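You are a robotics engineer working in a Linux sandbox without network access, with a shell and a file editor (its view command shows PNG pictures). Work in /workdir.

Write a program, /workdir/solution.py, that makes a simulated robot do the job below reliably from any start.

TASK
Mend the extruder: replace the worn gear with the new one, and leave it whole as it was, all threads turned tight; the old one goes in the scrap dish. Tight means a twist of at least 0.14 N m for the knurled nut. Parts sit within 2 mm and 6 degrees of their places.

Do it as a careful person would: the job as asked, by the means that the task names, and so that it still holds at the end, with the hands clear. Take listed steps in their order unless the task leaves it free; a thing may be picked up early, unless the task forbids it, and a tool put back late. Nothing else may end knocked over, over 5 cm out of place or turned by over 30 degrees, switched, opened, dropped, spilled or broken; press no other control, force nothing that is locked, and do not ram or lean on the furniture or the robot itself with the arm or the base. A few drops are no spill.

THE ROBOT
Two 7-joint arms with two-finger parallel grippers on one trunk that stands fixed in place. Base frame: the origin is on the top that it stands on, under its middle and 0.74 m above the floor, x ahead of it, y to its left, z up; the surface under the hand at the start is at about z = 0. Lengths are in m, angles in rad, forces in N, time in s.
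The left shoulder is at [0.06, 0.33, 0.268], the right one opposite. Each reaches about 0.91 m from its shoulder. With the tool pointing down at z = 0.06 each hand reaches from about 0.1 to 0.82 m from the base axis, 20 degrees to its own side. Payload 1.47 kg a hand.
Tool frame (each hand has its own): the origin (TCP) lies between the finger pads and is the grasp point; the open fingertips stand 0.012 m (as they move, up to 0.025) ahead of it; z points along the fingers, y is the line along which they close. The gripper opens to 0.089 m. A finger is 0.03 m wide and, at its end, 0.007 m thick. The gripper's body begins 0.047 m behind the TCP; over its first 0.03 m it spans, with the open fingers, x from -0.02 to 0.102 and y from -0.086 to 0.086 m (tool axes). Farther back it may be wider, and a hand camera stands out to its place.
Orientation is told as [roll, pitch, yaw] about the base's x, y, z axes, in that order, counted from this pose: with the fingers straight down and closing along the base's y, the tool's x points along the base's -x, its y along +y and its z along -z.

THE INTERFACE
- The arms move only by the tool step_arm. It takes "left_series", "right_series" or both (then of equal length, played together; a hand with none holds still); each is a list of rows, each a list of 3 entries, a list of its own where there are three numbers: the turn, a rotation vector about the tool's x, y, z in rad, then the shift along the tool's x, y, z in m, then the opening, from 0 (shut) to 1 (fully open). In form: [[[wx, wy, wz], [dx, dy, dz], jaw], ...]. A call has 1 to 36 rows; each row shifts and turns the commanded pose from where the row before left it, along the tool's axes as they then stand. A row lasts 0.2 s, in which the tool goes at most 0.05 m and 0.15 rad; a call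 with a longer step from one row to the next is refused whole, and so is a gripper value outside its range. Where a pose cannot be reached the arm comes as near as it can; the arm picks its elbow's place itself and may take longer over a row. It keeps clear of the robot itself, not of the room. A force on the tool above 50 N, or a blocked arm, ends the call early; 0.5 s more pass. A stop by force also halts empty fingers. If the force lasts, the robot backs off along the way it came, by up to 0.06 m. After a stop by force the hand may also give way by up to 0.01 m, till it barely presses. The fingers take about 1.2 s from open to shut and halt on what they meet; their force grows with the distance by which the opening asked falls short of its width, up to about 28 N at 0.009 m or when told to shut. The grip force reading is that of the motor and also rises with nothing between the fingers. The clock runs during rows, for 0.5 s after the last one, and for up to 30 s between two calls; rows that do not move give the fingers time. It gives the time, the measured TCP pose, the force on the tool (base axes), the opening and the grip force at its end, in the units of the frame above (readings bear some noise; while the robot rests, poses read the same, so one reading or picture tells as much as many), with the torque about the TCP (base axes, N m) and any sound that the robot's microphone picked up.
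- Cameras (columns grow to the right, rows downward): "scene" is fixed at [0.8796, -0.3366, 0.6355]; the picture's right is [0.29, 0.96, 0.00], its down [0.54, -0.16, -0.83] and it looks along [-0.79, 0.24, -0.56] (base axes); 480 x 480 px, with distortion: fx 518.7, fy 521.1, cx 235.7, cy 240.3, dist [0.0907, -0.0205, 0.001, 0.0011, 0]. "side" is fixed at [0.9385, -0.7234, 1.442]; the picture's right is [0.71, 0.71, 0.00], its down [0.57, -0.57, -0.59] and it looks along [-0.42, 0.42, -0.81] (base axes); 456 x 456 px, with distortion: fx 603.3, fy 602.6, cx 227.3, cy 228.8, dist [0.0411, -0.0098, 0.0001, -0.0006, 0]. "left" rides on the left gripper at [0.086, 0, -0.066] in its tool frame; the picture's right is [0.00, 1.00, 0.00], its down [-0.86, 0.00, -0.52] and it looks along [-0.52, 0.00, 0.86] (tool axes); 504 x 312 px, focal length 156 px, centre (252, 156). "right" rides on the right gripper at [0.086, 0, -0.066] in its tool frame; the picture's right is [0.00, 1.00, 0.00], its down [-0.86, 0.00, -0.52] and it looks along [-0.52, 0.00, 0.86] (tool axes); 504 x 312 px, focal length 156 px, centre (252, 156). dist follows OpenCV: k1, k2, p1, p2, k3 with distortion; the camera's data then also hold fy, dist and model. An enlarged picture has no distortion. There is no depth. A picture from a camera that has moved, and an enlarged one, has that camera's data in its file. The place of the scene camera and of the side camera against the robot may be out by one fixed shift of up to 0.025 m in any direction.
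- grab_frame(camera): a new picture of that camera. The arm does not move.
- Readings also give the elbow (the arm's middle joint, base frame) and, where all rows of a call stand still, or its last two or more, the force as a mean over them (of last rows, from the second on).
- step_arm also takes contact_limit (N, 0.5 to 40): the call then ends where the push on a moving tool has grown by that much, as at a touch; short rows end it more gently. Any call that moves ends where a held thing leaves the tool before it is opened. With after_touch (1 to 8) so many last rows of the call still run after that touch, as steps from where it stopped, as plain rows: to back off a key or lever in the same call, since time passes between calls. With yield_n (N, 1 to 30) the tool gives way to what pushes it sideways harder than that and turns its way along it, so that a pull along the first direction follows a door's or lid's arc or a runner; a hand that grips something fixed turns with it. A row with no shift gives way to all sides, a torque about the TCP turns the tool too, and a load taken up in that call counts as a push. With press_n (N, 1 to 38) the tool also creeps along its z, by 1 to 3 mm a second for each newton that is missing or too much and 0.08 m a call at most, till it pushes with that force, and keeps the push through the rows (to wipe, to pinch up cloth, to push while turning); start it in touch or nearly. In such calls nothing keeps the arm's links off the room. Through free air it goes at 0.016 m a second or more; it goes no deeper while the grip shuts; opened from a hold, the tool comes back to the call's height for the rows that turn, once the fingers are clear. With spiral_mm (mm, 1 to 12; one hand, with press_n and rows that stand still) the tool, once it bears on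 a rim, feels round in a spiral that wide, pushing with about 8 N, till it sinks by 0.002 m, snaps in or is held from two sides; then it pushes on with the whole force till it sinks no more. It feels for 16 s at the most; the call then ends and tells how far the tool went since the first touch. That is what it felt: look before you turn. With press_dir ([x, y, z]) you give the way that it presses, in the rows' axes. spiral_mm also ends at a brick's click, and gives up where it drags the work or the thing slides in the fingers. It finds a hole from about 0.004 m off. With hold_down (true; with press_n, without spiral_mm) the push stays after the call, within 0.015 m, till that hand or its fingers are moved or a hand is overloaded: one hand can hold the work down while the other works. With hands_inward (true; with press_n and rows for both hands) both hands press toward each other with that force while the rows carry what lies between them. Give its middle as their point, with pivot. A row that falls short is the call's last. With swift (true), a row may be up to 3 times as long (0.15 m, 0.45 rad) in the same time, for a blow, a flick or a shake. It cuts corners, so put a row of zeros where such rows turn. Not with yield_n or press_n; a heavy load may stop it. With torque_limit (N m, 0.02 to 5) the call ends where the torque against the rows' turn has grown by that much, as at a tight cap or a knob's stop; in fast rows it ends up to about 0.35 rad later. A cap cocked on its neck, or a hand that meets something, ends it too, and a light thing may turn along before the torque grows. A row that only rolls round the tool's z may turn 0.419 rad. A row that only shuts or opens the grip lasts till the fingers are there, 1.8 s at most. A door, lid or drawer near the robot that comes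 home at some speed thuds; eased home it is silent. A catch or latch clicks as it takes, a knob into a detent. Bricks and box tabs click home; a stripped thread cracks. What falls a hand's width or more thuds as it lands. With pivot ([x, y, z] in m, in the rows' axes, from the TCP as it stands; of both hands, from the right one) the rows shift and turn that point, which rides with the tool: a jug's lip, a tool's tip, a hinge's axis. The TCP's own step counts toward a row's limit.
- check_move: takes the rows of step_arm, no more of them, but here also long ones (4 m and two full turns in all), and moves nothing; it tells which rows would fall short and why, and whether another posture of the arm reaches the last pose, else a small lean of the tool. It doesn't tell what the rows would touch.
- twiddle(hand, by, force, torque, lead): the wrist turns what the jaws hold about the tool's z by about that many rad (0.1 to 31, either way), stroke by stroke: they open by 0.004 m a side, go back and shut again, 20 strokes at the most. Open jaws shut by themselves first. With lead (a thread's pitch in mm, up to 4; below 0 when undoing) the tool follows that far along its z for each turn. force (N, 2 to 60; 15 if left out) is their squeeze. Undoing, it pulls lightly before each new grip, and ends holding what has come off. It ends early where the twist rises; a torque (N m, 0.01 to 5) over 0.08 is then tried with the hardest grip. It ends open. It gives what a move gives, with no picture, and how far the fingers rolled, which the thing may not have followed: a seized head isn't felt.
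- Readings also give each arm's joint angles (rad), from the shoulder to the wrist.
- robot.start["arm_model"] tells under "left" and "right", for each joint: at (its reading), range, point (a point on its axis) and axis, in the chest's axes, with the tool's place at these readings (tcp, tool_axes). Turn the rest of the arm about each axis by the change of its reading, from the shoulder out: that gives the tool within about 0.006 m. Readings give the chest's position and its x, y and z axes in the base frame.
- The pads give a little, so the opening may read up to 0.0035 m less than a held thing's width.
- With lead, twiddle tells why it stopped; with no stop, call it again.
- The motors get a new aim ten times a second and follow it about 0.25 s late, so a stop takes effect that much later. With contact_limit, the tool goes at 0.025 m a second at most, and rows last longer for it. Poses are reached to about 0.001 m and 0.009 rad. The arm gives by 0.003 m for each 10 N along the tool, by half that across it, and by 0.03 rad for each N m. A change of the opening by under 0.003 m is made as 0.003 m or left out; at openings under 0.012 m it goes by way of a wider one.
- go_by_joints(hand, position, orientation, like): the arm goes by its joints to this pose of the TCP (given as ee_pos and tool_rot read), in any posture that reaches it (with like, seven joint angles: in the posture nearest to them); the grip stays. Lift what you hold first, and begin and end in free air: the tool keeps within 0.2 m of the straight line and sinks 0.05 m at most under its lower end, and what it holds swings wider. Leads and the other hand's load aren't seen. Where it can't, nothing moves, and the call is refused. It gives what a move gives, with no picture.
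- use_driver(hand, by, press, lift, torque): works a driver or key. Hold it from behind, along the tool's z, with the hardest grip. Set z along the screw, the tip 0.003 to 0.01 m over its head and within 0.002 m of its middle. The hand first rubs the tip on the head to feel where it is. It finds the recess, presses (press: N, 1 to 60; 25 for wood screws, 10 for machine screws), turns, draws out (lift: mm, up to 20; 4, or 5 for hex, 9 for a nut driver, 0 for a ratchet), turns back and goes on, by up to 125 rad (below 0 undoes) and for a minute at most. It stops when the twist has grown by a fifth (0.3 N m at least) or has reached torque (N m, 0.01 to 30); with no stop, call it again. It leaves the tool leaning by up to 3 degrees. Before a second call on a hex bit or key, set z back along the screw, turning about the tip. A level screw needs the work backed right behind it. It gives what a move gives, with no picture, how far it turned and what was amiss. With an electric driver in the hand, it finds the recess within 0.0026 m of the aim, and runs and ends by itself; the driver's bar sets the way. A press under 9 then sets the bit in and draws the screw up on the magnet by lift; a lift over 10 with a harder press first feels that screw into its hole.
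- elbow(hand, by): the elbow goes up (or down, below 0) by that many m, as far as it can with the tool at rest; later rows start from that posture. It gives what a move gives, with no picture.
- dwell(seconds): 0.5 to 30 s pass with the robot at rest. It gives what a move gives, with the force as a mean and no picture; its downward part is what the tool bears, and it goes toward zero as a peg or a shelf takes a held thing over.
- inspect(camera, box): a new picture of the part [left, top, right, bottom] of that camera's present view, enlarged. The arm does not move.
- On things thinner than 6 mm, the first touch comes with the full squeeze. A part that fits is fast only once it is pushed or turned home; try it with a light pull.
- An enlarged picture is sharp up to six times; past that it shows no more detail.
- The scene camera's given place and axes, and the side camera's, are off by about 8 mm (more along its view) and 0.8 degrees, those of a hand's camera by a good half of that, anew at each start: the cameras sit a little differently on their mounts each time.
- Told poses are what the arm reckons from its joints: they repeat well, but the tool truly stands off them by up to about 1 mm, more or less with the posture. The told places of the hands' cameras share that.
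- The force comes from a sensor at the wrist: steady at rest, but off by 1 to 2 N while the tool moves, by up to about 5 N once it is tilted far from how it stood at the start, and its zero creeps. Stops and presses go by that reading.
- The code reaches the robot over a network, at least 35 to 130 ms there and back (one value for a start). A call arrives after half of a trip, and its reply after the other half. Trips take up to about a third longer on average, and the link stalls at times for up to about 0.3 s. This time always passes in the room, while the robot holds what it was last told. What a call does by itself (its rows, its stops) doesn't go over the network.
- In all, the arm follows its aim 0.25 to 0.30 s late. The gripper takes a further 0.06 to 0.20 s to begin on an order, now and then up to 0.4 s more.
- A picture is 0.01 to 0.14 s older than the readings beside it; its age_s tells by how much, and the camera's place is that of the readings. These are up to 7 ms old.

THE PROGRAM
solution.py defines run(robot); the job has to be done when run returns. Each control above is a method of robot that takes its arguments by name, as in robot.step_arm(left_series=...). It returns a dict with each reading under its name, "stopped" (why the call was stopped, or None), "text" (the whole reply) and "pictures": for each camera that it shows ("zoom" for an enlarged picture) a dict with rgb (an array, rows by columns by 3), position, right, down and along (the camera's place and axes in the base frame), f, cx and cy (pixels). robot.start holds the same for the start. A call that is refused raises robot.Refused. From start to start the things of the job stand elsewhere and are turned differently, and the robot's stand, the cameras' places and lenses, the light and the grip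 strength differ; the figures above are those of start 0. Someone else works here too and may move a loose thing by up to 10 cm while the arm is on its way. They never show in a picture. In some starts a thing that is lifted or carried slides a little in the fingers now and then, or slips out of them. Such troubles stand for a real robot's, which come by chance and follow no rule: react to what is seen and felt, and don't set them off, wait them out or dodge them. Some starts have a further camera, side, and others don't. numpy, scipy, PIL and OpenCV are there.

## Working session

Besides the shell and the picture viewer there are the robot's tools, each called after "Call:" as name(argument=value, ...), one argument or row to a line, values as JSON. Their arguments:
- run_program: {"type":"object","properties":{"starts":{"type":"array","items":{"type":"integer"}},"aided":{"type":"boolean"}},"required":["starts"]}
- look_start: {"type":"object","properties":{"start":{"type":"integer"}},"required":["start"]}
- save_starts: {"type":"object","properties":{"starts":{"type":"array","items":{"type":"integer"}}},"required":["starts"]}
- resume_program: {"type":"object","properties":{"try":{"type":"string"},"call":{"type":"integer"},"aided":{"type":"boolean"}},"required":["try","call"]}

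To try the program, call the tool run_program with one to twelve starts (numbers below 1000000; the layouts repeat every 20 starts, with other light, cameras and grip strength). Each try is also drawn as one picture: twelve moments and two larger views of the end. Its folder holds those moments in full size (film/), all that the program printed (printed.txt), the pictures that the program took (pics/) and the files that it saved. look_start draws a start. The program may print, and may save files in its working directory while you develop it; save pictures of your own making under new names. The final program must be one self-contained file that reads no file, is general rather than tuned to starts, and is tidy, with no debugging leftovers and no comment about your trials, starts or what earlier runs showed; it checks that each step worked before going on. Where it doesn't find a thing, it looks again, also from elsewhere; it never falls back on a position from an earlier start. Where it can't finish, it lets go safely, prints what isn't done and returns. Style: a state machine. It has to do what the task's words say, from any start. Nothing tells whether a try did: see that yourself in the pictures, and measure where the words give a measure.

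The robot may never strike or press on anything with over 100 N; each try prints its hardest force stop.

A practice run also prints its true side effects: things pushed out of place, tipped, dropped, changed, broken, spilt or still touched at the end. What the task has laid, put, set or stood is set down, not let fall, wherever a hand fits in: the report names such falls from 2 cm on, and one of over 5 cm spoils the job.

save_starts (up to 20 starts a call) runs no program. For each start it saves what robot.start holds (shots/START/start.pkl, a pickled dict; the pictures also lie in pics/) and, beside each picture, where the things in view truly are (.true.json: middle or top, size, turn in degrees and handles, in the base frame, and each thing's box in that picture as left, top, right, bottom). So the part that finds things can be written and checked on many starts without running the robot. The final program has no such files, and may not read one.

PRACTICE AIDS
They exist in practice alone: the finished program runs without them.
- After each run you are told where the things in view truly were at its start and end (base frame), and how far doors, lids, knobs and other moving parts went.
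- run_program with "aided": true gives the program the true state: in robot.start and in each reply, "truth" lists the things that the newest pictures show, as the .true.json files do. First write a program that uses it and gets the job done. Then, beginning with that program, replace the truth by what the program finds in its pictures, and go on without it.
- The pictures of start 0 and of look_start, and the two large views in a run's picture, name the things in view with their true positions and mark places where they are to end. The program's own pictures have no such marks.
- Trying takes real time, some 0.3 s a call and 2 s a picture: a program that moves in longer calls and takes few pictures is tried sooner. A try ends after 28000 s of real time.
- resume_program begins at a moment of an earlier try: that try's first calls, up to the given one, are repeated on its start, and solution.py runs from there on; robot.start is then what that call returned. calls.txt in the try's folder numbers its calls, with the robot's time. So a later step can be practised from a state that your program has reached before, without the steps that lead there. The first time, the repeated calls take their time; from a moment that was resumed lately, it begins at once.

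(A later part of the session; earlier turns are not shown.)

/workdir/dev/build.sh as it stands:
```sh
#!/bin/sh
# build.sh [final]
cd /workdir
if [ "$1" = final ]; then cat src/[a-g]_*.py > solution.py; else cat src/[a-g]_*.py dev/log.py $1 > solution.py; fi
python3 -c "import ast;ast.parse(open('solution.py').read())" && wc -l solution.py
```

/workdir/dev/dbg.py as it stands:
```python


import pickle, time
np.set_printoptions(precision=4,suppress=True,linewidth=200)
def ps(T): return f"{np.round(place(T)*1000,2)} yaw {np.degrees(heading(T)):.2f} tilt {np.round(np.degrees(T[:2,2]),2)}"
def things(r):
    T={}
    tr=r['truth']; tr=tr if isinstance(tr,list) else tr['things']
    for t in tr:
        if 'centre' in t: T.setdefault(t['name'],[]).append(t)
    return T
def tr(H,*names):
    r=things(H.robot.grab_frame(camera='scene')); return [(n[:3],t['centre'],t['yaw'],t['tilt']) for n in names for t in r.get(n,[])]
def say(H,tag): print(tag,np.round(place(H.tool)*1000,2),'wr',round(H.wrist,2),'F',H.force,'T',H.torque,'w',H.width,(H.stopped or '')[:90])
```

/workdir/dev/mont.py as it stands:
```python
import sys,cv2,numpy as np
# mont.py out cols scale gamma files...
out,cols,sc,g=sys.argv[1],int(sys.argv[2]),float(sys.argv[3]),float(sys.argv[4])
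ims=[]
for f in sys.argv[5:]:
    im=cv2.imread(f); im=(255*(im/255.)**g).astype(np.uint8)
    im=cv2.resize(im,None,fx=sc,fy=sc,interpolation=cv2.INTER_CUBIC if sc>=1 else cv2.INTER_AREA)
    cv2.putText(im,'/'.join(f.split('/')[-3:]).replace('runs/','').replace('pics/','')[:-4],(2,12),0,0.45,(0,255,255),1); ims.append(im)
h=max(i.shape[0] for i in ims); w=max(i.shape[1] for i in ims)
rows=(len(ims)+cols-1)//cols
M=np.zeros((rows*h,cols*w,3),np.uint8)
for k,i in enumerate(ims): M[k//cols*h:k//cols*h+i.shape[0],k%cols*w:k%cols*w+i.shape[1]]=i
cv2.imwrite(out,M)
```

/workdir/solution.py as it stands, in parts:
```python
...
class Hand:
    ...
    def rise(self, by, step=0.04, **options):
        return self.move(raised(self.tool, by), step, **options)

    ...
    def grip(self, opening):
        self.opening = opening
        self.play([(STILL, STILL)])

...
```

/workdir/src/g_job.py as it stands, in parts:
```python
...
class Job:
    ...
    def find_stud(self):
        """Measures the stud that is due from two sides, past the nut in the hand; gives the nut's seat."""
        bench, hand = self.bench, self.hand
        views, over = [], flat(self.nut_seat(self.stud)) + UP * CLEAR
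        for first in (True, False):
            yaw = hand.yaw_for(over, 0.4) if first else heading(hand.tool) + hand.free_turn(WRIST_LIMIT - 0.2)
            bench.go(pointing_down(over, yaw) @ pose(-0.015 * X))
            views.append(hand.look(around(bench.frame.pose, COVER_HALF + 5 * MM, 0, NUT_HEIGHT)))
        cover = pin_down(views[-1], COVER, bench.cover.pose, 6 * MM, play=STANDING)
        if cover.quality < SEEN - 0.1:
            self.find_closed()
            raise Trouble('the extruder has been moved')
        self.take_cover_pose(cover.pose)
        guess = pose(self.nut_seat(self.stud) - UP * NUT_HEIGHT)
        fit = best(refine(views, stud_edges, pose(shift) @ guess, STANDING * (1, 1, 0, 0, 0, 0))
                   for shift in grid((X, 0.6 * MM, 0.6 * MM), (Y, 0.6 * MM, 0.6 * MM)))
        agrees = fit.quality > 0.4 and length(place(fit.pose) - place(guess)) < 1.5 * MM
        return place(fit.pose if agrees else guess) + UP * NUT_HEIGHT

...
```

```bash
cd /workdir && dev/lg 025_start10 345 372 | head -32; dev/lg 025_start6 360 410 | grep -v ' \. ' | head -40;  python3 dev/mont.py /tmp/m.png 3 0.8 0.7 runs/025_start4/v/0109.png runs/025_start4/v/0110.png runs/025_start10/v/005[4-6].png runs/025_start10/v/0124.png runs/025_start6/v/005[89].png runs/025_start6/v/0066.png
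```

```text
 345.6 . r [ 410. -112.8 93.3] y-2.60 wr-0.04 q3 0.70 ex0.12 F [0.3 0. 0.1] Tz 0.0 w 0.0464 
 345.6 accept worn gear v51 True q0.82 [ 409.39 -111.9 74.66] yaw 0.8 tilt [0.1 0.1]
 346.6 . r [ 408.3 -111.4 91.8] y-2.61 wr-0.07 q3 0.70 ex0.12 F [0.4 0.1 0.5] Tz -0.01 w 0.0464 
 347.9 . r [ 408.4 -111.4 92. ] y-2.61 wr-0.07 q3 0.70 ex0.12 F [ 0.7 -0.6 0.8] Tz -0.01 w 0.0344 
 349.9 . r [ 408.6 -111.3 112.7] y-2.61 wr-0.02 q3 0.70 ex0.10 F [0.1 0.5 0.2] Tz -0.01 w 0.0344 
 349.9 grip worn gear v52 True q0.68 [ -0.24 -0. -17.74] yaw 150.0 tilt [0. 0.6] | at [ 409.69 -111.49 95.51]
 351.0 . r [ 408.6 -111.3 144. ] y-2.61 wr0.03 q3 0.69 ex0.07 F [0.5 0.5 0.2] Tz 0.0 w 0.0344 
 353.0 . r [253.1 71.8 160.7] y-2.02 wr-0.01 q3 0.96 ex0.09 F [0. 0.6 0.1] Tz 0.01 w 0.0344 
 353.0 patch green v53 q0.94 [281.24 120.77 24.54] yaw 43.9 tilt [0. 0.]
 353.0 patch green v54 q0.94 [281.38 120.41 24.54] yaw 43.4 tilt [0. 0.]
 354.6 . r [280.2 120.7 144.1] y-2.38 wr-0.59 q3 0.90 ex0.16 F [0. 0.1 0.1] Tz 0.01 w 0.0344 
 357.9 . r [281.1 119.3 76.9] y-2.38 wr-0.68 q3 0.79 ex0.20 F [0.4 0.3 0.2] Tz -0.01 w 0.0344 
 357.9 grip worn gear v55 True q0.68 [ -0.06 0.01 -17.9 ] yaw 150.1 tilt [-0.2 0.5] | at [281.94 118.88 59.29]
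 361.9 . r [280.7 120.7 40.1] y-2.39 wr-0.74 q3 0.72 ex0.21 F [-0.2 0.3 0. ] Tz -0.01 w 0.0344 stopped in row 16 (right hand): FORCE 
 362.9 . r [280.9 120.8 40.3] y-2.39 wr-0.73 q3 0.72 ex0.21 F [0.3 0. 0.2] Tz -0.01 w 0.0412 
 364.6 . r [280.6 120.8 79.8] y-2.39 wr-0.68 q3 0.79 ex0.19 F [0.2 0.3 0.2] Tz -0.01 w 0.0412 
 364.6 detect GEAR v56 q0.89 [281.12 127.01 25.6 ] yaw 24.1 tilt [-2.8 5.7]
 364.6 accept worn gear v56 True q0.89 [281.12 127.01 25.6 ] yaw 24.1 tilt [-2.8 5.7]
 365.9 . r [280.8 119.8 144.8] y-2.39 wr-0.58 q3 0.87 ex0.16 F [0.2 0.3 0.2] Tz 0.0 w 0.0412 
 367.3 . r [255.2 66.4 160.1] y-2.04 wr0.00 q3 0.99 ex0.08 F [0.3 0. 0. ] Tz 0.0 w 0.0412 
 367.3 patch green v57 q0.95 [286.53 127.1 24.54] yaw 39.6 tilt [0. 0.]
 367.3 patch green v58 q0.95 [286.83 127.26 24.54] yaw 39.5 tilt [0. 0.]
 367.3 STATE fit_gear 0 min elbow x -0.03
 367.3 HUNT new gear [0.3441 0.0671 0.006 ]
 369.0 . r [343.6 67.4 199.7] y-2.19 wr-0.10 q3 0.90 ex0.13 F [0. 0.3 0.2] Tz 0.0 w 0.0412 
 369.0 detect GEAR v60 q0.89 [282.56 138.1 25.25] yaw 9.6 tilt [-2.7 5.4]
 369.0 accept new gear v60 False q0.89 [282.56 138.1 25.25] yaw 9.6 tilt [-2.7 5.4]
 369.0 detect GEAR v61 q1.00 [406.95 120.41 24.43] yaw 6.4 tilt [0.6 1.1]
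 369.0 accept new gear v61 True q1.00 [406.95 120.41 24.43] yaw 6.4 tilt [0.6 1.1]
 371.8 . r [405.9 120.9 144.7] y-2.15 wr-0.21 q3 0.80 ex0.23 F [-0.1 0.5 0.5] Tz -0.01 w 0.0412 
 371.8 accept new gear v62 True q1.00 [407.35 120.52 23.66] yaw 6.4 tilt [0.1 0.2]
 361.8 accept worn gear v55 True q0.90 [170.25 83.11 27.12] yaw 34.9 tilt [ 0.5 -5.9]
 364.8 patch green v56 q0.92 [168.85 84.38 24.82] yaw 33.4 tilt [0. 0.]
 364.8 patch green v57 q0.93 [168.85 84.16 24.82] yaw 33.4 tilt [0. 0.]
 364.8 STATE fit_gear 0 min elbow x -0.0331
 364.8 HUNT new gear [0.2623 0.1499 0.006 ]
 366.5 detect GEAR v59 q0.47 [183.12 107.52 11.22] yaw 15.6 tilt [-35.8 -22. ]
 366.5 accept new gear v59 False q0.47 [183.12 107.52 11.22] yaw 15.6 tilt [-35.8 -22. ]
 366.5 detect GEAR v60 q0.36 [185.63 86.18 16.04] yaw 10.1 tilt [-36. -23.]
 366.5 accept new gear v60 False q0.36 [185.63 86.18 16.04] yaw 10.1 tilt [-36. -23.]
 366.5 detect GEAR v61 q0.47 [200.55 84.67 13.71] yaw 14.7 tilt [-35.5 -23.7]
 366.5 accept new gear v61 False q0.47 [200.55 84.67 13.71] yaw 14.7 tilt [-35.5 -23.7]
 366.5 detect GEAR v62 q0.18 [325.2 128.79 31.35] yaw -1.6 tilt [-23.6 11. ]
 366.5 accept new gear v62 False q0.18 [325.2 128.79 31.35] yaw -1.6 tilt [-23.6 11. ]
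 372.8 detect GEAR v64 q0.89 [168.93 82.18 26.39] yaw 3.1 tilt [ 0.3 -5.5]
 372.8 accept new gear v64 False q0.89 [168.93 82.18 26.39] yaw 3.1 tilt [ 0.3 -5.5]
 376.1 detect GEAR v66 q0.39 [286.7 -3.42 70.21] yaw 6.0 tilt [ 0.1 -40.6]
 376.1 accept new gear v66 False q0.39 [286.7 -3.42 70.21] yaw 6.0 tilt [ 0.1 -40.6]
 376.1 detect GEAR v67 q0.33 [193.63 88.12 68.3 ] yaw -3.4 tilt [ 16.8 -34.6]
 376.1 accept new gear v67 False q0.33 [193.63 88.12 68.3 ] yaw -3.4 tilt [ 16.8 -34.6]
 376.1 detect GEAR v68 q0.36 [282.51 9.81 95.15] yaw 7.1 tilt [ -5.3 -40.4]
 376.1 accept new gear v68 False q0.36 [282.51 9.81 95.15] yaw 7.1 tilt [ -5.3 -40.4]
 376.1 detect GEAR v69 q0.39 [283.11 -34.4 18.69] yaw 1.4 tilt [ 0.1 -36.2]
 376.1 accept new gear v69 False q0.39 [283.11 -34.4 18.69] yaw 1.4 tilt [ 0.1 -36.2]
 386.0 detect GEAR v72 q0.95 [358.33 144.94 17.85] yaw 1.2 tilt [34.9 -3.7]
 386.0 accept new gear v72 True q0.95 [358.33 144.94 17.85] yaw 1.2 tilt [34.9 -3.7]
 390.6 accept new gear v73 True q0.91 [358.21 143.96 17.04] yaw 1.1 tilt [34.7 -3.7]
 399.4 accept new gear v74 True q0.93 [358.35 144.29 16.79] yaw 1.3 tilt [34.7 -3.4]
 402.7 grip new gear v75 True q0.80 [ -0.09 0.22 -18.87] yaw 10.3 tilt [-0. 0.1] | at [358.23 144.98 37.56]
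 409.9 accept extruder v76 True q0.72 [262.41 -46.38 83.53] yaw -179.3 tilt [0. 0.]
 409.9 grip new gear v77 True q0.74 [ -0.15 0.21 -18.8 ] yaw 10.4 tilt [0.2 0. ] | at [206.12 -47.03 126.63]
 409.9 THREAD_ON [256.41 -46.46 74.53]
```

View /tmp/m.png

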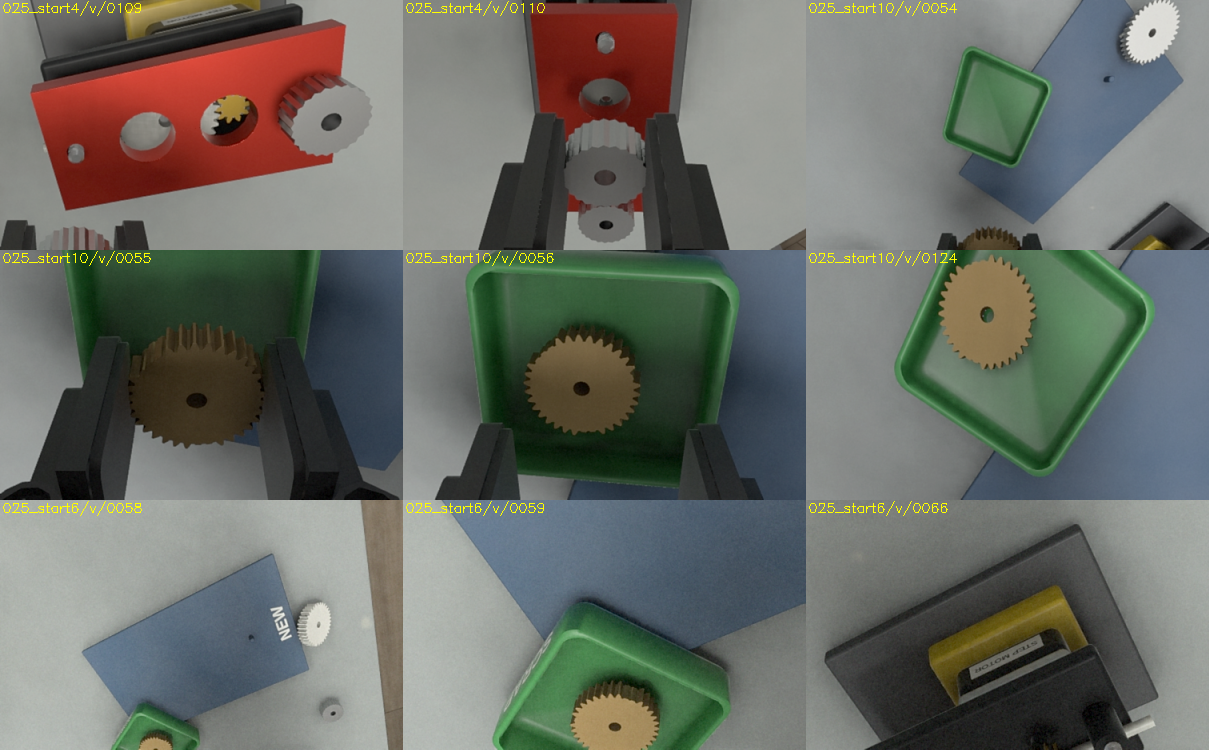

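```bash
cd /workdir && sed -i 's/cover = pin_down(views\[-1\], COVER, bench.cover.pose, 6 \* MM, play=STANDING)/cover = best(pin_down(view, COVER, bench.cover.pose, 6 * MM, play=STANDING) for view in views)/' src/g_job.py && grep -E " (357.9|361.9) s" runs/025_start10/calls.txt; cat > dev/x_d.py <<'E'
def run(robot):
    H=Hand(robot,'right')
    print(tr(H,'scrap dish','worn gear'))
    H.grip(0.0413); print(tr(H,'scrap dish','worn gear'))
    H.rise(0.04,0.01)
    for s in (0.5,1,2,2,4,4,8,8,16,30,30,30):
        r=robot.dwell(seconds=s); print(r['clock'],tr(H,'scrap dish','worn gear'))
E
cat src/[a-e]_*.py dev/dbg.py dev/x_d.py > solution.py
```

```text
232 357.9 s step_arm
234 361.9 s step_arm
```

Call:
resume_program(
  try="025_start10",
  call=234,
  aided=true,
)

```text
start 10: the program ran to its end; ended at 510 s after 29 calls; force stops 0; side effects: none; picture: runs/026_start10/film.png
truly, at the start (base frame, m): extruder middle [0.4, -0.118, 0.045], turned 32.0 degrees; new gear middle [0.407, 0.12, 0.015], turned 144.0 degrees; extruder cover middle [0.403, -0.116, 0.08], turned 32.0 degrees; knurled nut middle [0.372, -0.136, 0.09], turned 32.0 degrees; knurled nut middle [0.435, -0.097, 0.09], turned 32.0 degrees; worn gear middle [0.408, -0.113, 0.067], turned 32.0 degrees; scrap dish top [0.282, 0.12, 0.009], turned 134.0 degrees; parts board middle [0.33, 0.077, 0.009], turned 118.0 degrees; scrap dish middle [0.282, 0.121, 0.016], turned -46.0 degrees
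truly, at the end (base frame, m): extruder middle [0.4, -0.117, 0.045], turned 32.0 degrees; new gear middle [0.407, 0.12, 0.015], turned 144.0 degrees; extruder cover middle [0.43, -0.355, 0.004], turned 3.0 degrees; knurled nut middle [0.43, -0.265, 0.007], turned -69.0 degrees; knurled nut middle [0.269, -0.075, 0.007], turned -140.0 degrees; worn gear middle [0.284, 0.148, 0.015], turned 39.0 degrees; scrap dish top [0.292, 0.134, 0.008], turned 124.0 degrees; scrap dish middle [0.292, 0.135, 0.015], turned -56.0 degrees; parts board middle [0.33, 0.077, 0.009], turned 118.0 degrees; orange t-shirt middle [0.335, 0.516, 0.026], its own corners (two of the hem, then the upper outer ends) [[0.424, 0.469, 0.002], [0.307, 0.587, 0.002], [0.288, 0.565, 0.016], [0.358, 0.442, 0.001]], the middle of its top edge [0.227, 0.58, 0.008], 20% lying open
[('scr', [0.282, 0.122, 0.016], -47.0, 6), ('wor', [0.281, 0.121, 0.019], 45.0, 4)]
[('scr', [0.285, 0.122, 0.016], -47.0, 6), ('wor', [0.281, 0.124, 0.017], 46.0, 6)]
366.4 [('scr', [0.287, 0.126, 0.016], -49.0, 6), ('wor', [0.281, 0.131, 0.017], 45.0, 6)]
368.1 [('scr', [0.288, 0.128, 0.016], -51.0, 6), ('wor', [0.281, 0.135, 0.016], 43.0, 6)]
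370.8 [('scr', [0.29, 0.131, 0.016], -53.0, 6), ('wor', [0.282, 0.141, 0.016], 42.0, 6)]
373.6 [('scr', [0.291, 0.134, 0.015], -55.0, 6), ('wor', [0.284, 0.145, 0.015], 40.0, 6)]
378.3 [('scr', [0.292, 0.135, 0.015], -56.0, 6), ('wor', [0.284, 0.148, 0.015], 39.0, 6)]
383.0 [('scr', [0.292, 0.135, 0.015], -56.0, 6), ('wor', [0.284, 0.148, 0.015], 39.0, 6)]
391.7 [('scr', [0.292, 0.135, 0.015], -56.0, 6), ('wor', [0.284, 0.148, 0.015], 39.0, 6)]
400.4 [('scr', [0.292, 0.135, 0.015], -56.0, 6), ('wor', [0.284, 0.148, 0.015], 39.0, 6)]
417.2 [('scr', [0.292, 0.135, 0.015], -56.0, 6), ('wor', [0.284, 0.148, 0.015], 39.0, 6)]
447.9 [('scr', [0.292, 0.135, 0.015], -56.0, 6), ('wor', [0.284, 0.148, 0.015], 39.0, 6)]
478.6 [('scr', [0.292, 0.135, 0.015], -56.0, 6), ('wor', [0.284, 0.148, 0.015], 39.0, 6)]
509.4 [('scr', [0.292, 0.135, 0.015], -56.0, 6), ('wor', [0.284, 0.148, 0.015], 39.0, 6)]
```

```bash
cd /workdir && dev/build.sh
```

```text
1417 solution.py
```

Call:
run_program(
  starts=[12,13,14,15,16,17,18,19],
)

```text
start 12: the program ran to its end; ended at 819 s after 603 calls; force stops 0; side effects: none; picture: runs/027_start12/film.png
truly, at the start (base frame, m): extruder middle [0.363, -0.046, 0.045], turned 91.0 degrees; new gear middle [0.44, 0.177, 0.009], turned 28.0 degrees; extruder cover middle [0.363, -0.042, 0.08], turned 91.0 degrees; knurled nut middle [0.364, -0.079, 0.09], turned 91.0 degrees; knurled nut middle [0.362, -0.005, 0.09], turned 91.0 degrees; worn gear middle [0.363, -0.036, 0.067], turned 91.0 degrees; scrap dish top [0.338, 0.105, 0.01], turned 54.0 degrees; scrap dish middle [0.338, 0.105, 0.017], turned -126.0 degrees; parts board middle [0.371, 0.113, 0.009], turned 73.0 degrees
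truly, at the end (base frame, m): extruder middle [0.363, -0.049, 0.045], turned 94.0 degrees; new gear middle [0.362, -0.039, 0.067], turned 25.0 degrees; extruder cover middle [0.363, -0.045, 0.08], turned 94.0 degrees; knurled nut middle [0.365, -0.082, 0.09], turned 178.0 degrees; knurled nut middle [0.36, -0.008, 0.09], turned 110.0 degrees; worn gear middle [0.339, 0.104, 0.019], turned 59.0 degrees; scrap dish top [0.338, 0.104, 0.01], turned 54.0 degrees; scrap dish middle [0.338, 0.104, 0.017], turned -126.0 degrees; parts board middle [0.371, 0.113, 0.009], turned 73.0 degrees; orange t-shirt middle [0.335, 0.566, 0.026], its own corners (two of the hem, then the upper outer ends) [[0.424, 0.519, 0.002], [0.307, 0.637, 0.002], [0.288, 0.615, 0.016], [0.358, 0.492, 0.001]], the middle of its top edge [0.227, 0.63, 0.008], 20% lying open
park_cover: the cover has slipped out
fit_gear: the new gear is not between the fingers
start_nut: stopped in row 3 (right hand): the held thing left the tool; the commanded pose is now the measured one
The extruder is mended.

start 13: the program ran to its end; ended at 712 s after 535 calls; force stops 0; side effects: none; picture: runs/027_start13/film.png
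truly, at the start (base frame, m): extruder middle [0.246, -0.132, 0.045], turned 128.0 degrees; new gear middle [0.375, 0.055, 0.015], turned -104.0 degrees; extruder cover middle [0.244, -0.129, 0.08], turned 128.0 degrees; knurled nut middle [0.267, -0.158, 0.09], turned 128.0 degrees; knurled nut middle [0.221, -0.1, 0.09], turned 128.0 degrees; worn gear middle [0.24, -0.124, 0.067], turned 128.0 degrees; scrap dish top [0.316, 0.043, 0.01], turned 174.0 degrees; scrap dish middle [0.315, 0.043, 0.017], turned -6.0 degrees; parts board middle [0.308, 0.11, 0.009], turned 63.0 degrees
truly, at the end (base frame, m): extruder middle [0.245, -0.133, 0.045], turned 126.0 degrees; new gear middle [0.239, -0.124, 0.067], turned -150.0 degrees; extruder cover middle [0.243, -0.13, 0.08], turned 126.0 degrees; knurled nut middle [0.265, -0.159, 0.09], turned 66.0 degrees; knurled nut middle [0.221, -0.099, 0.09], turned 168.0 degrees; worn gear middle [0.281, 0.024, 0.015], turned 168.0 degrees; scrap dish top [0.292, 0.039, 0.008], turned 159.0 degrees; scrap dish middle [0.291, 0.039, 0.015], turned -21.0 degrees; parts board middle [0.308, 0.11, 0.009], turned 63.0 degrees
The extruder is mended.

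start 14: the program ran to its end; ended at 712 s after 545 calls; force stops 0; side effects: none; picture: runs/027_start14/film.png
truly, at the start (base frame, m): extruder middle [0.293, -0.171, 0.045], turned 118.0 degrees; new gear middle [0.452, 0.048, 0.015], turned -28.0 degrees; extruder cover middle [0.291, -0.167, 0.08], turned 118.0 degrees; knurled nut middle [0.309, -0.2, 0.09], turned 118.0 degrees; knurled nut middle [0.274, -0.134, 0.09], turned 118.0 degrees; worn gear middle [0.288, -0.162, 0.067], turned 118.0 degrees; scrap dish top [0.369, 0.057, 0.01], turned -116.0 degrees; scrap dish middle [0.369, 0.057, 0.017], turned 64.0 degrees; parts board middle [0.41, 0.037, 0.009], turned 64.0 degrees
truly, at the end (base frame, m): extruder middle [0.29, -0.17, 0.045], turned 115.0 degrees; new gear middle [0.286, -0.161, 0.067], turned -54.0 degrees; extruder cover middle [0.288, -0.166, 0.08], turned 116.0 degrees; knurled nut middle [0.304, -0.2, 0.09], turned 12.0 degrees; knurled nut middle [0.272, -0.133, 0.09], turned 105.0 degrees; worn gear middle [0.369, 0.058, 0.019], turned 143.0 degrees; scrap dish top [0.369, 0.057, 0.01], turned -116.0 degrees; scrap dish middle [0.369, 0.057, 0.017], turned 64.0 degrees; parts board middle [0.41, 0.037, 0.009], turned 64.0 degrees; orange t-shirt middle [0.385, 0.466, 0.026], its own corners (two of the hem, then the upper outer ends) [[0.474, 0.419, 0.002], [0.357, 0.537, 0.002], [0.338, 0.515, 0.016], [0.407, 0.392, 0.001]], the middle of its top edge [0.277, 0.53, 0.008], 20% lying open
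park_nut: stopped in row 19 (left hand): the held thing left the tool; the commanded pose is now the measured one
The extruder is mended.

start 15: the program ran to its end; ended at 751 s after 558 calls; force stops 0; side effects: none; picture: runs/027_start15/film.png
truly, at the start (base frame, m): extruder middle [0.318, -0.024, 0.045], turned 126.0 degrees; new gear middle [0.442, 0.235, 0.015], turned 157.0 degrees; extruder cover middle [0.315, -0.021, 0.08], turned 126.0 degrees; knurled nut middle [0.337, -0.051, 0.09], turned 126.0 degrees; knurled nut middle [0.294, 0.009, 0.09], turned 126.0 degrees; worn gear middle [0.312, -0.016, 0.067], turned 126.0 degrees; scrap dish top [0.326, 0.187, 0.01], turned -87.0 degrees; scrap dish middle [0.326, 0.187, 0.017], turned 93.0 degrees; parts board middle [0.355, 0.213, 0.009], turned 75.0 degrees
truly, at the end (base frame, m): extruder middle [0.317, -0.025, 0.045], turned 125.0 degrees; new gear middle [0.312, -0.016, 0.067], turned -136.0 degrees; extruder cover middle [0.316, -0.022, 0.08], turned 125.0 degrees; knurled nut middle [0.337, -0.052, 0.09], turned -108.0 degrees; knurled nut middle [0.294, 0.009, 0.09], turned 135.0 degrees; worn gear middle [0.325, 0.186, 0.019], turned 79.0 degrees; scrap dish top [0.325, 0.187, 0.01], turned -87.0 degrees; scrap dish middle [0.325, 0.187, 0.017], turned 93.0 degrees; parts board middle [0.355, 0.213, 0.009], turned 75.0 degrees; orange t-shirt middle [0.335, 0.616, 0.026], its own corners (two of the hem, then the upper outer ends) [[0.424, 0.569, 0.002], [0.307, 0.687, 0.002], [0.288, 0.665, 0.016], [0.358, 0.542, 0.001]], the middle of its top edge [0.227, 0.68, 0.008], 20% lying open
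The extruder is mended.

start 16: the program ran to its end; ended at 677 s after 520 calls; force stops 0; side effects: none; picture: runs/027_start16/film.png
truly, at the start (base frame, m): extruder middle [0.236, -0.144, 0.045], turned 88.0 degrees; new gear middle [0.31, 0.064, 0.015], turned -132.0 degrees; extruder cover middle [0.236, -0.14, 0.08], turned 88.0 degrees; knurled nut middle [0.234, -0.177, 0.09], turned 88.0 degrees; knurled nut middle [0.237, -0.103, 0.09], turned 88.0 degrees; worn gear middle [0.236, -0.134, 0.067], turned 88.0 degrees; scrap dish top [0.306, -0.024, 0.01], turned 1.0 degrees; scrap dish middle [0.306, -0.024, 0.017], turned -179.0 degrees; parts board middle [0.244, 0.033, 0.009], turned 84.0 degrees
truly, at the end (base frame, m): extruder middle [0.231, -0.144, 0.045], turned 84.0 degrees; new gear middle [0.231, -0.135, 0.067], turned -164.0 degrees; extruder cover middle [0.231, -0.141, 0.08], turned 84.0 degrees; knurled nut middle [0.227, -0.177, 0.09], turned 152.0 degrees; knurled nut middle [0.235, -0.104, 0.09], turned 144.0 degrees; worn gear middle [0.306, -0.024, 0.019], turned 176.0 degrees; scrap dish top [0.306, -0.024, 0.01], turned 1.0 degrees; scrap dish middle [0.306, -0.024, 0.017], turned -179.0 degrees; parts board middle [0.244, 0.033, 0.009], turned 84.0 degrees
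The extruder is mended.

start 17: the program ran to its end; ended at 562 s after 386 calls; force stops 0; side effects: none; picture: runs/027_start17/film.png
truly, at the start (base frame, m): extruder middle [0.228, -0.143, 0.045], turned 48.0 degrees; new gear middle [0.443, 0.149, 0.015], turned 64.0 degrees; extruder cover middle [0.231, -0.14, 0.08], turned 48.0 degrees; knurled nut middle [0.206, -0.167, 0.09], turned 48.0 degrees; knurled nut middle [0.256, -0.112, 0.09], turned 48.0 degrees; worn gear middle [0.235, -0.135, 0.067], turned 48.0 degrees; scrap dish top [0.299, 0.131, 0.01], turned -122.0 degrees; scrap dish middle [0.299, 0.131, 0.017], turned 58.0 degrees; parts board middle [0.361, 0.155, 0.009], turned 77.0 degrees
truly, at the end (base frame, m): extruder middle [0.228, -0.142, 0.045], turned 49.0 degrees; new gear middle [0.443, 0.149, 0.015], turned 64.0 degrees; extruder cover middle [0.275, 0.001, 0.004], turned -161.0 degrees; knurled nut middle [0.356, -0.055, 0.007], turned 83.0 degrees; knurled nut middle [0.379, -0.165, 0.007], turned -107.0 degrees; worn gear middle [0.182, 0.032, 0.017], turned -135.0 degrees; scrap dish top [0.192, 0.019, 0.008], turned -43.0 degrees; scrap dish middle [0.192, 0.019, 0.015], turned 137.0 degrees; parts board middle [0.361, 0.155, 0.009], turned 77.0 degrees
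scrap_gear: the worn gear is not to be seen where it was put
scrap_gear: the hand cannot reach the place
scrap_gear: the hand cannot reach the place
scrap_gear: the hand cannot reach the place
scrap_gear: the hand cannot reach the place
scrap_gear: the hand cannot reach the place
Not done: putting the worn gear in the scrap dish, fitting the new gear, putting the cover back, putting the nuts back, tightening the nuts, the last check

start 18: the program ran to its end; ended at 796 s after 583 calls; force stops 0; side effects: none; picture: runs/027_start18/film.png
truly, at the start (base frame, m): extruder middle [0.349, -0.217, 0.045], turned 86.0 degrees; new gear middle [0.324, -0.033, 0.015], turned -85.0 degrees; extruder cover middle [0.349, -0.213, 0.08], turned 86.0 degrees; knurled nut middle [0.346, -0.25, 0.09], turned 86.0 degrees; knurled nut middle [0.352, -0.176, 0.09], turned 86.0 degrees; worn gear middle [0.35, -0.207, 0.067], turned 86.0 degrees; scrap dish top [0.258, 0.046, 0.01], turned -38.0 degrees; scrap dish middle [0.258, 0.046, 0.017], turned 142.0 degrees; parts board middle [0.23, -0.007, 0.009], turned 97.0 degrees
truly, at the end (base frame, m): extruder middle [0.345, -0.218, 0.045], turned 87.0 degrees; new gear middle [0.346, -0.208, 0.067], turned -118.0 degrees; extruder cover middle [0.346, -0.214, 0.08], turned 87.0 degrees; knurled nut middle [0.344, -0.251, 0.09], turned -166.0 degrees; knurled nut middle [0.347, -0.177, 0.09], turned 55.0 degrees; worn gear middle [0.259, 0.047, 0.019], turned 131.0 degrees; scrap dish top [0.258, 0.047, 0.01], turned -38.0 degrees; scrap dish middle [0.258, 0.047, 0.017], turned 142.0 degrees; parts board middle [0.23, -0.008, 0.009], turned 97.0 degrees; orange t-shirt middle [0.285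, 0.416, 0.026], its own corners (two of the hem, then the upper outer ends) [[0.374, 0.369, 0.002], [0.257, 0.487, 0.002], [0.238, 0.465, 0.016], [0.308, 0.342, 0.001]], the middle of its top edge [0.177, 0.48, 0.008], 20% lying open
start_nut: the nut is not between the fingers
start_nut: stopped in row 7 (left hand): the held thing left the tool; the commanded pose is now the measured one
The extruder is mended.

start 19: the program ran to its end; ended at 771 s after 536 calls; force stops 0; side effects: none; picture: runs/027_start19/film.png
truly, at the start (base frame, m): extruder middle [0.204, 0.028, 0.045], turned 29.0 degrees; new gear middle [0.353, 0.193, 0.015], turned -131.0 degrees; extruder cover middle [0.207, 0.03, 0.08], turned 29.0 degrees; knurled nut middle [0.175, 0.013, 0.09], turned 29.0 degrees; knurled nut middle [0.24, 0.048, 0.09], turned 29.0 degrees; worn gear middle [0.213, 0.033, 0.067], turned 29.0 degrees; scrap dish top [0.222, 0.21, 0.01], turned -94.0 degrees; parts board middle [0.278, 0.219, 0.009], turned 100.0 degrees; orange t-shirt middle [0.285, 0.616, 0.026], its own corners (two of the hem, then the upper outer ends) [[0.374, 0.569, 0.002], [0.257, 0.687, 0.002], [0.238, 0.665, 0.016], [0.308, 0.542, 0.001]], the middle of its top edge [0.177, 0.68, 0.008], 20% lying open; scrap dish middle [0.222, 0.21, 0.017], turned 86.0 degrees
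truly, at the end (base frame, m): extruder middle [0.202, 0.029, 0.045], turned 30.0 degrees; new gear middle [0.211, 0.034, 0.067], turned -159.0 degrees; extruder cover middle [0.206, 0.031, 0.08], turned 31.0 degrees; knurled nut middle [0.174, 0.012, 0.09], turned 108.0 degrees; knurled nut middle [0.237, 0.05, 0.09], turned 93.0 degrees; worn gear middle [0.221, 0.21, 0.019], turned -3.0 degrees; scrap dish top [0.222, 0.21, 0.01], turned -94.0 degrees; scrap dish middle [0.222, 0.21, 0.017], turned 86.0 degrees; parts board middle [0.278, 0.219, 0.009], turned 100.0 degrees; orange t-shirt middle [0.285, 0.616, 0.026], its own corners (two of the hem, then the upper outer ends) [[0.374, 0.569, 0.002], [0.257, 0.687, 0.002], [0.238, 0.665, 0.016], [0.308, 0.542, 0.001]], the middle of its top edge [0.177, 0.68, 0.008], 20% lying open
fit_cover: a finger met something beside the cover
The extruder is mended.
```

```bash
cd /workdir; python3 dev/sum.py runs/027* | sed 's/rej([^)]*)//g' | cut -c1-260 | awk '!/^ *$/'
```

```text
027_start12 r t 818.7 elbow -0.0189 misfit0.44 
   !! 328.5 TROUBLE park_cover Trouble('the cover has slipped out')
    HUNT(cover) HUNT(new gear)   
   !! 412.0 TROUBLE fit_gear Trouble('the new gear is not between the fingers')
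    HUNT(new gear) aims6/9.84 aims1/8.43 [536.1 SND ['heard: thud']] 
   !! 536.1 TROUBLE start_nut Trouble('stopped in row 3 (right hand): the held thing left the tool; the commanded pose is now the measured one')
    HUNT(nut)  t4.69 aims1/4.21 tw:ok0.017 t4.6 aims1/3.8 tw:ok0.279
027_start13 l t 711.5 elbow -0.0271 misfit0.60 HUNT(new gear) aims1/10.38 aims1/8.67 t4.31 aims1/3.57 tw:ok0.017 t4.27 aims1/3.64 tw:ok0.175   HUNT(worn gear)
027_start14 l t 712.4 elbow -0.001 misfit0.45 [167.4 SND ['heard: thud']] 
   !! 167.4 TROUBLE park_nut Trouble('stopped in row 19 (left hand): the held thing left the tool; the commanded pose is now the measured one')
    HUNT(nut) HUNT(new gear) aims1/11.05 aims1/9.84 t4.19 aims1/3.63 tw:ok0.017 t4.18 aims1/3.76 tw:ok0.175
027_start15 r t 751.0 elbow -0.0389 misfit0.43 HUNT(new gear)        aims5/10.25 aims1/8.81 t4.14 aims1/3.67 tw:ok0.279 t4.21 aims1/3.56 tw:NO0.506 tw:ok0.017
027_start16 l t 676.9 elbow -0.032 misfit0.81 HUNT(new gear) aims1/9.91 aims1/9.3 t4.74 aims1/3.74 tw:ok0.157 t4.49 aims1/4.0 tw:ok0.017
027_start17 l t 561.7 elbow -0.1299 misfit0.45  
   !! 360.6 TROUBLE scrap_gear Trouble('the worn gear is not to be seen where it was put')
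    HUNT(worn gear)                                                 [482.3 SND ['heard: thud']]     
   !! 528.9 TROUBLE scrap_gear Trouble('the hand cannot reach the place')
   !! 536.6 TROUBLE scrap_gear Trouble('the hand cannot reach the place')
   !! 543.5 TROUBLE scrap_gear Trouble('the hand cannot reach the place')
   !! 550.1 TROUBLE scrap_gear Trouble('the hand cannot reach the place')
   !! 557.0 TROUBLE scrap_gear Trouble('the hand cannot reach the place')
027_start18 l t 795.5 elbow -0.0311 misfit1.31 HUNT(new gear)      aims2/10.2 aims1/8.84  
   !! 469.6 TROUBLE start_nut Trouble('the nut is not between the fingers')
    HUNT(nut) t4.31 aims1/4.01 tw:ok0.279 [640.3 SND ['heard: thud']] 
   !! 640.3 TROUBLE start_nut Trouble('stopped in row 7 (left hand): the held thing left the tool; the commanded pose is now the measured one')
    HUNT(nut) t4.52 aims1/4.1 tw:ok0.175
027_start19 r t 770.7 elbow -0.0292 misfit0.54 HUNT(new gear)           aims1/10.53 
   !! 449.4 TROUBLE fit_cover Trouble('a finger met something beside the cover')
    HUNT(cover) aims1/9.13 t4.48 aims1/3.93 tw:ok0.017 t4.32 aims1/3.62 tw:ok0.157
```

```bash
cd /workdir && ls && wc -l src/*.py && ls runs | tail -15 && cat dev/build.sh
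```

```text
dev
pics
runs
shots
solution.py
src
start0
   74 src/a_head.py
  106 src/b_shapes.py
  151 src/c_vision.py
  151 src/d_hand.py
   94 src/e_find.py
  384 src/f_cell.py
  391 src/g_job.py
 1351 total
025_start1
025_start10
025_start11
025_start4
025_start5
025_start6
026_start10
027_start12
027_start13
027_start14
027_start15
027_start16
027_start17
027_start18
027_start19
#!/bin/sh
# build.sh [final]
cd /workdir
if [ "$1" = final ]; then cat src/[a-g]_*.py > solution.py; else cat src/[a-g]_*.py dev/log.py $1 > solution.py; fi
python3 -c "import ast;ast.parse(open('solution.py').read())" && wc -l solution.py
```

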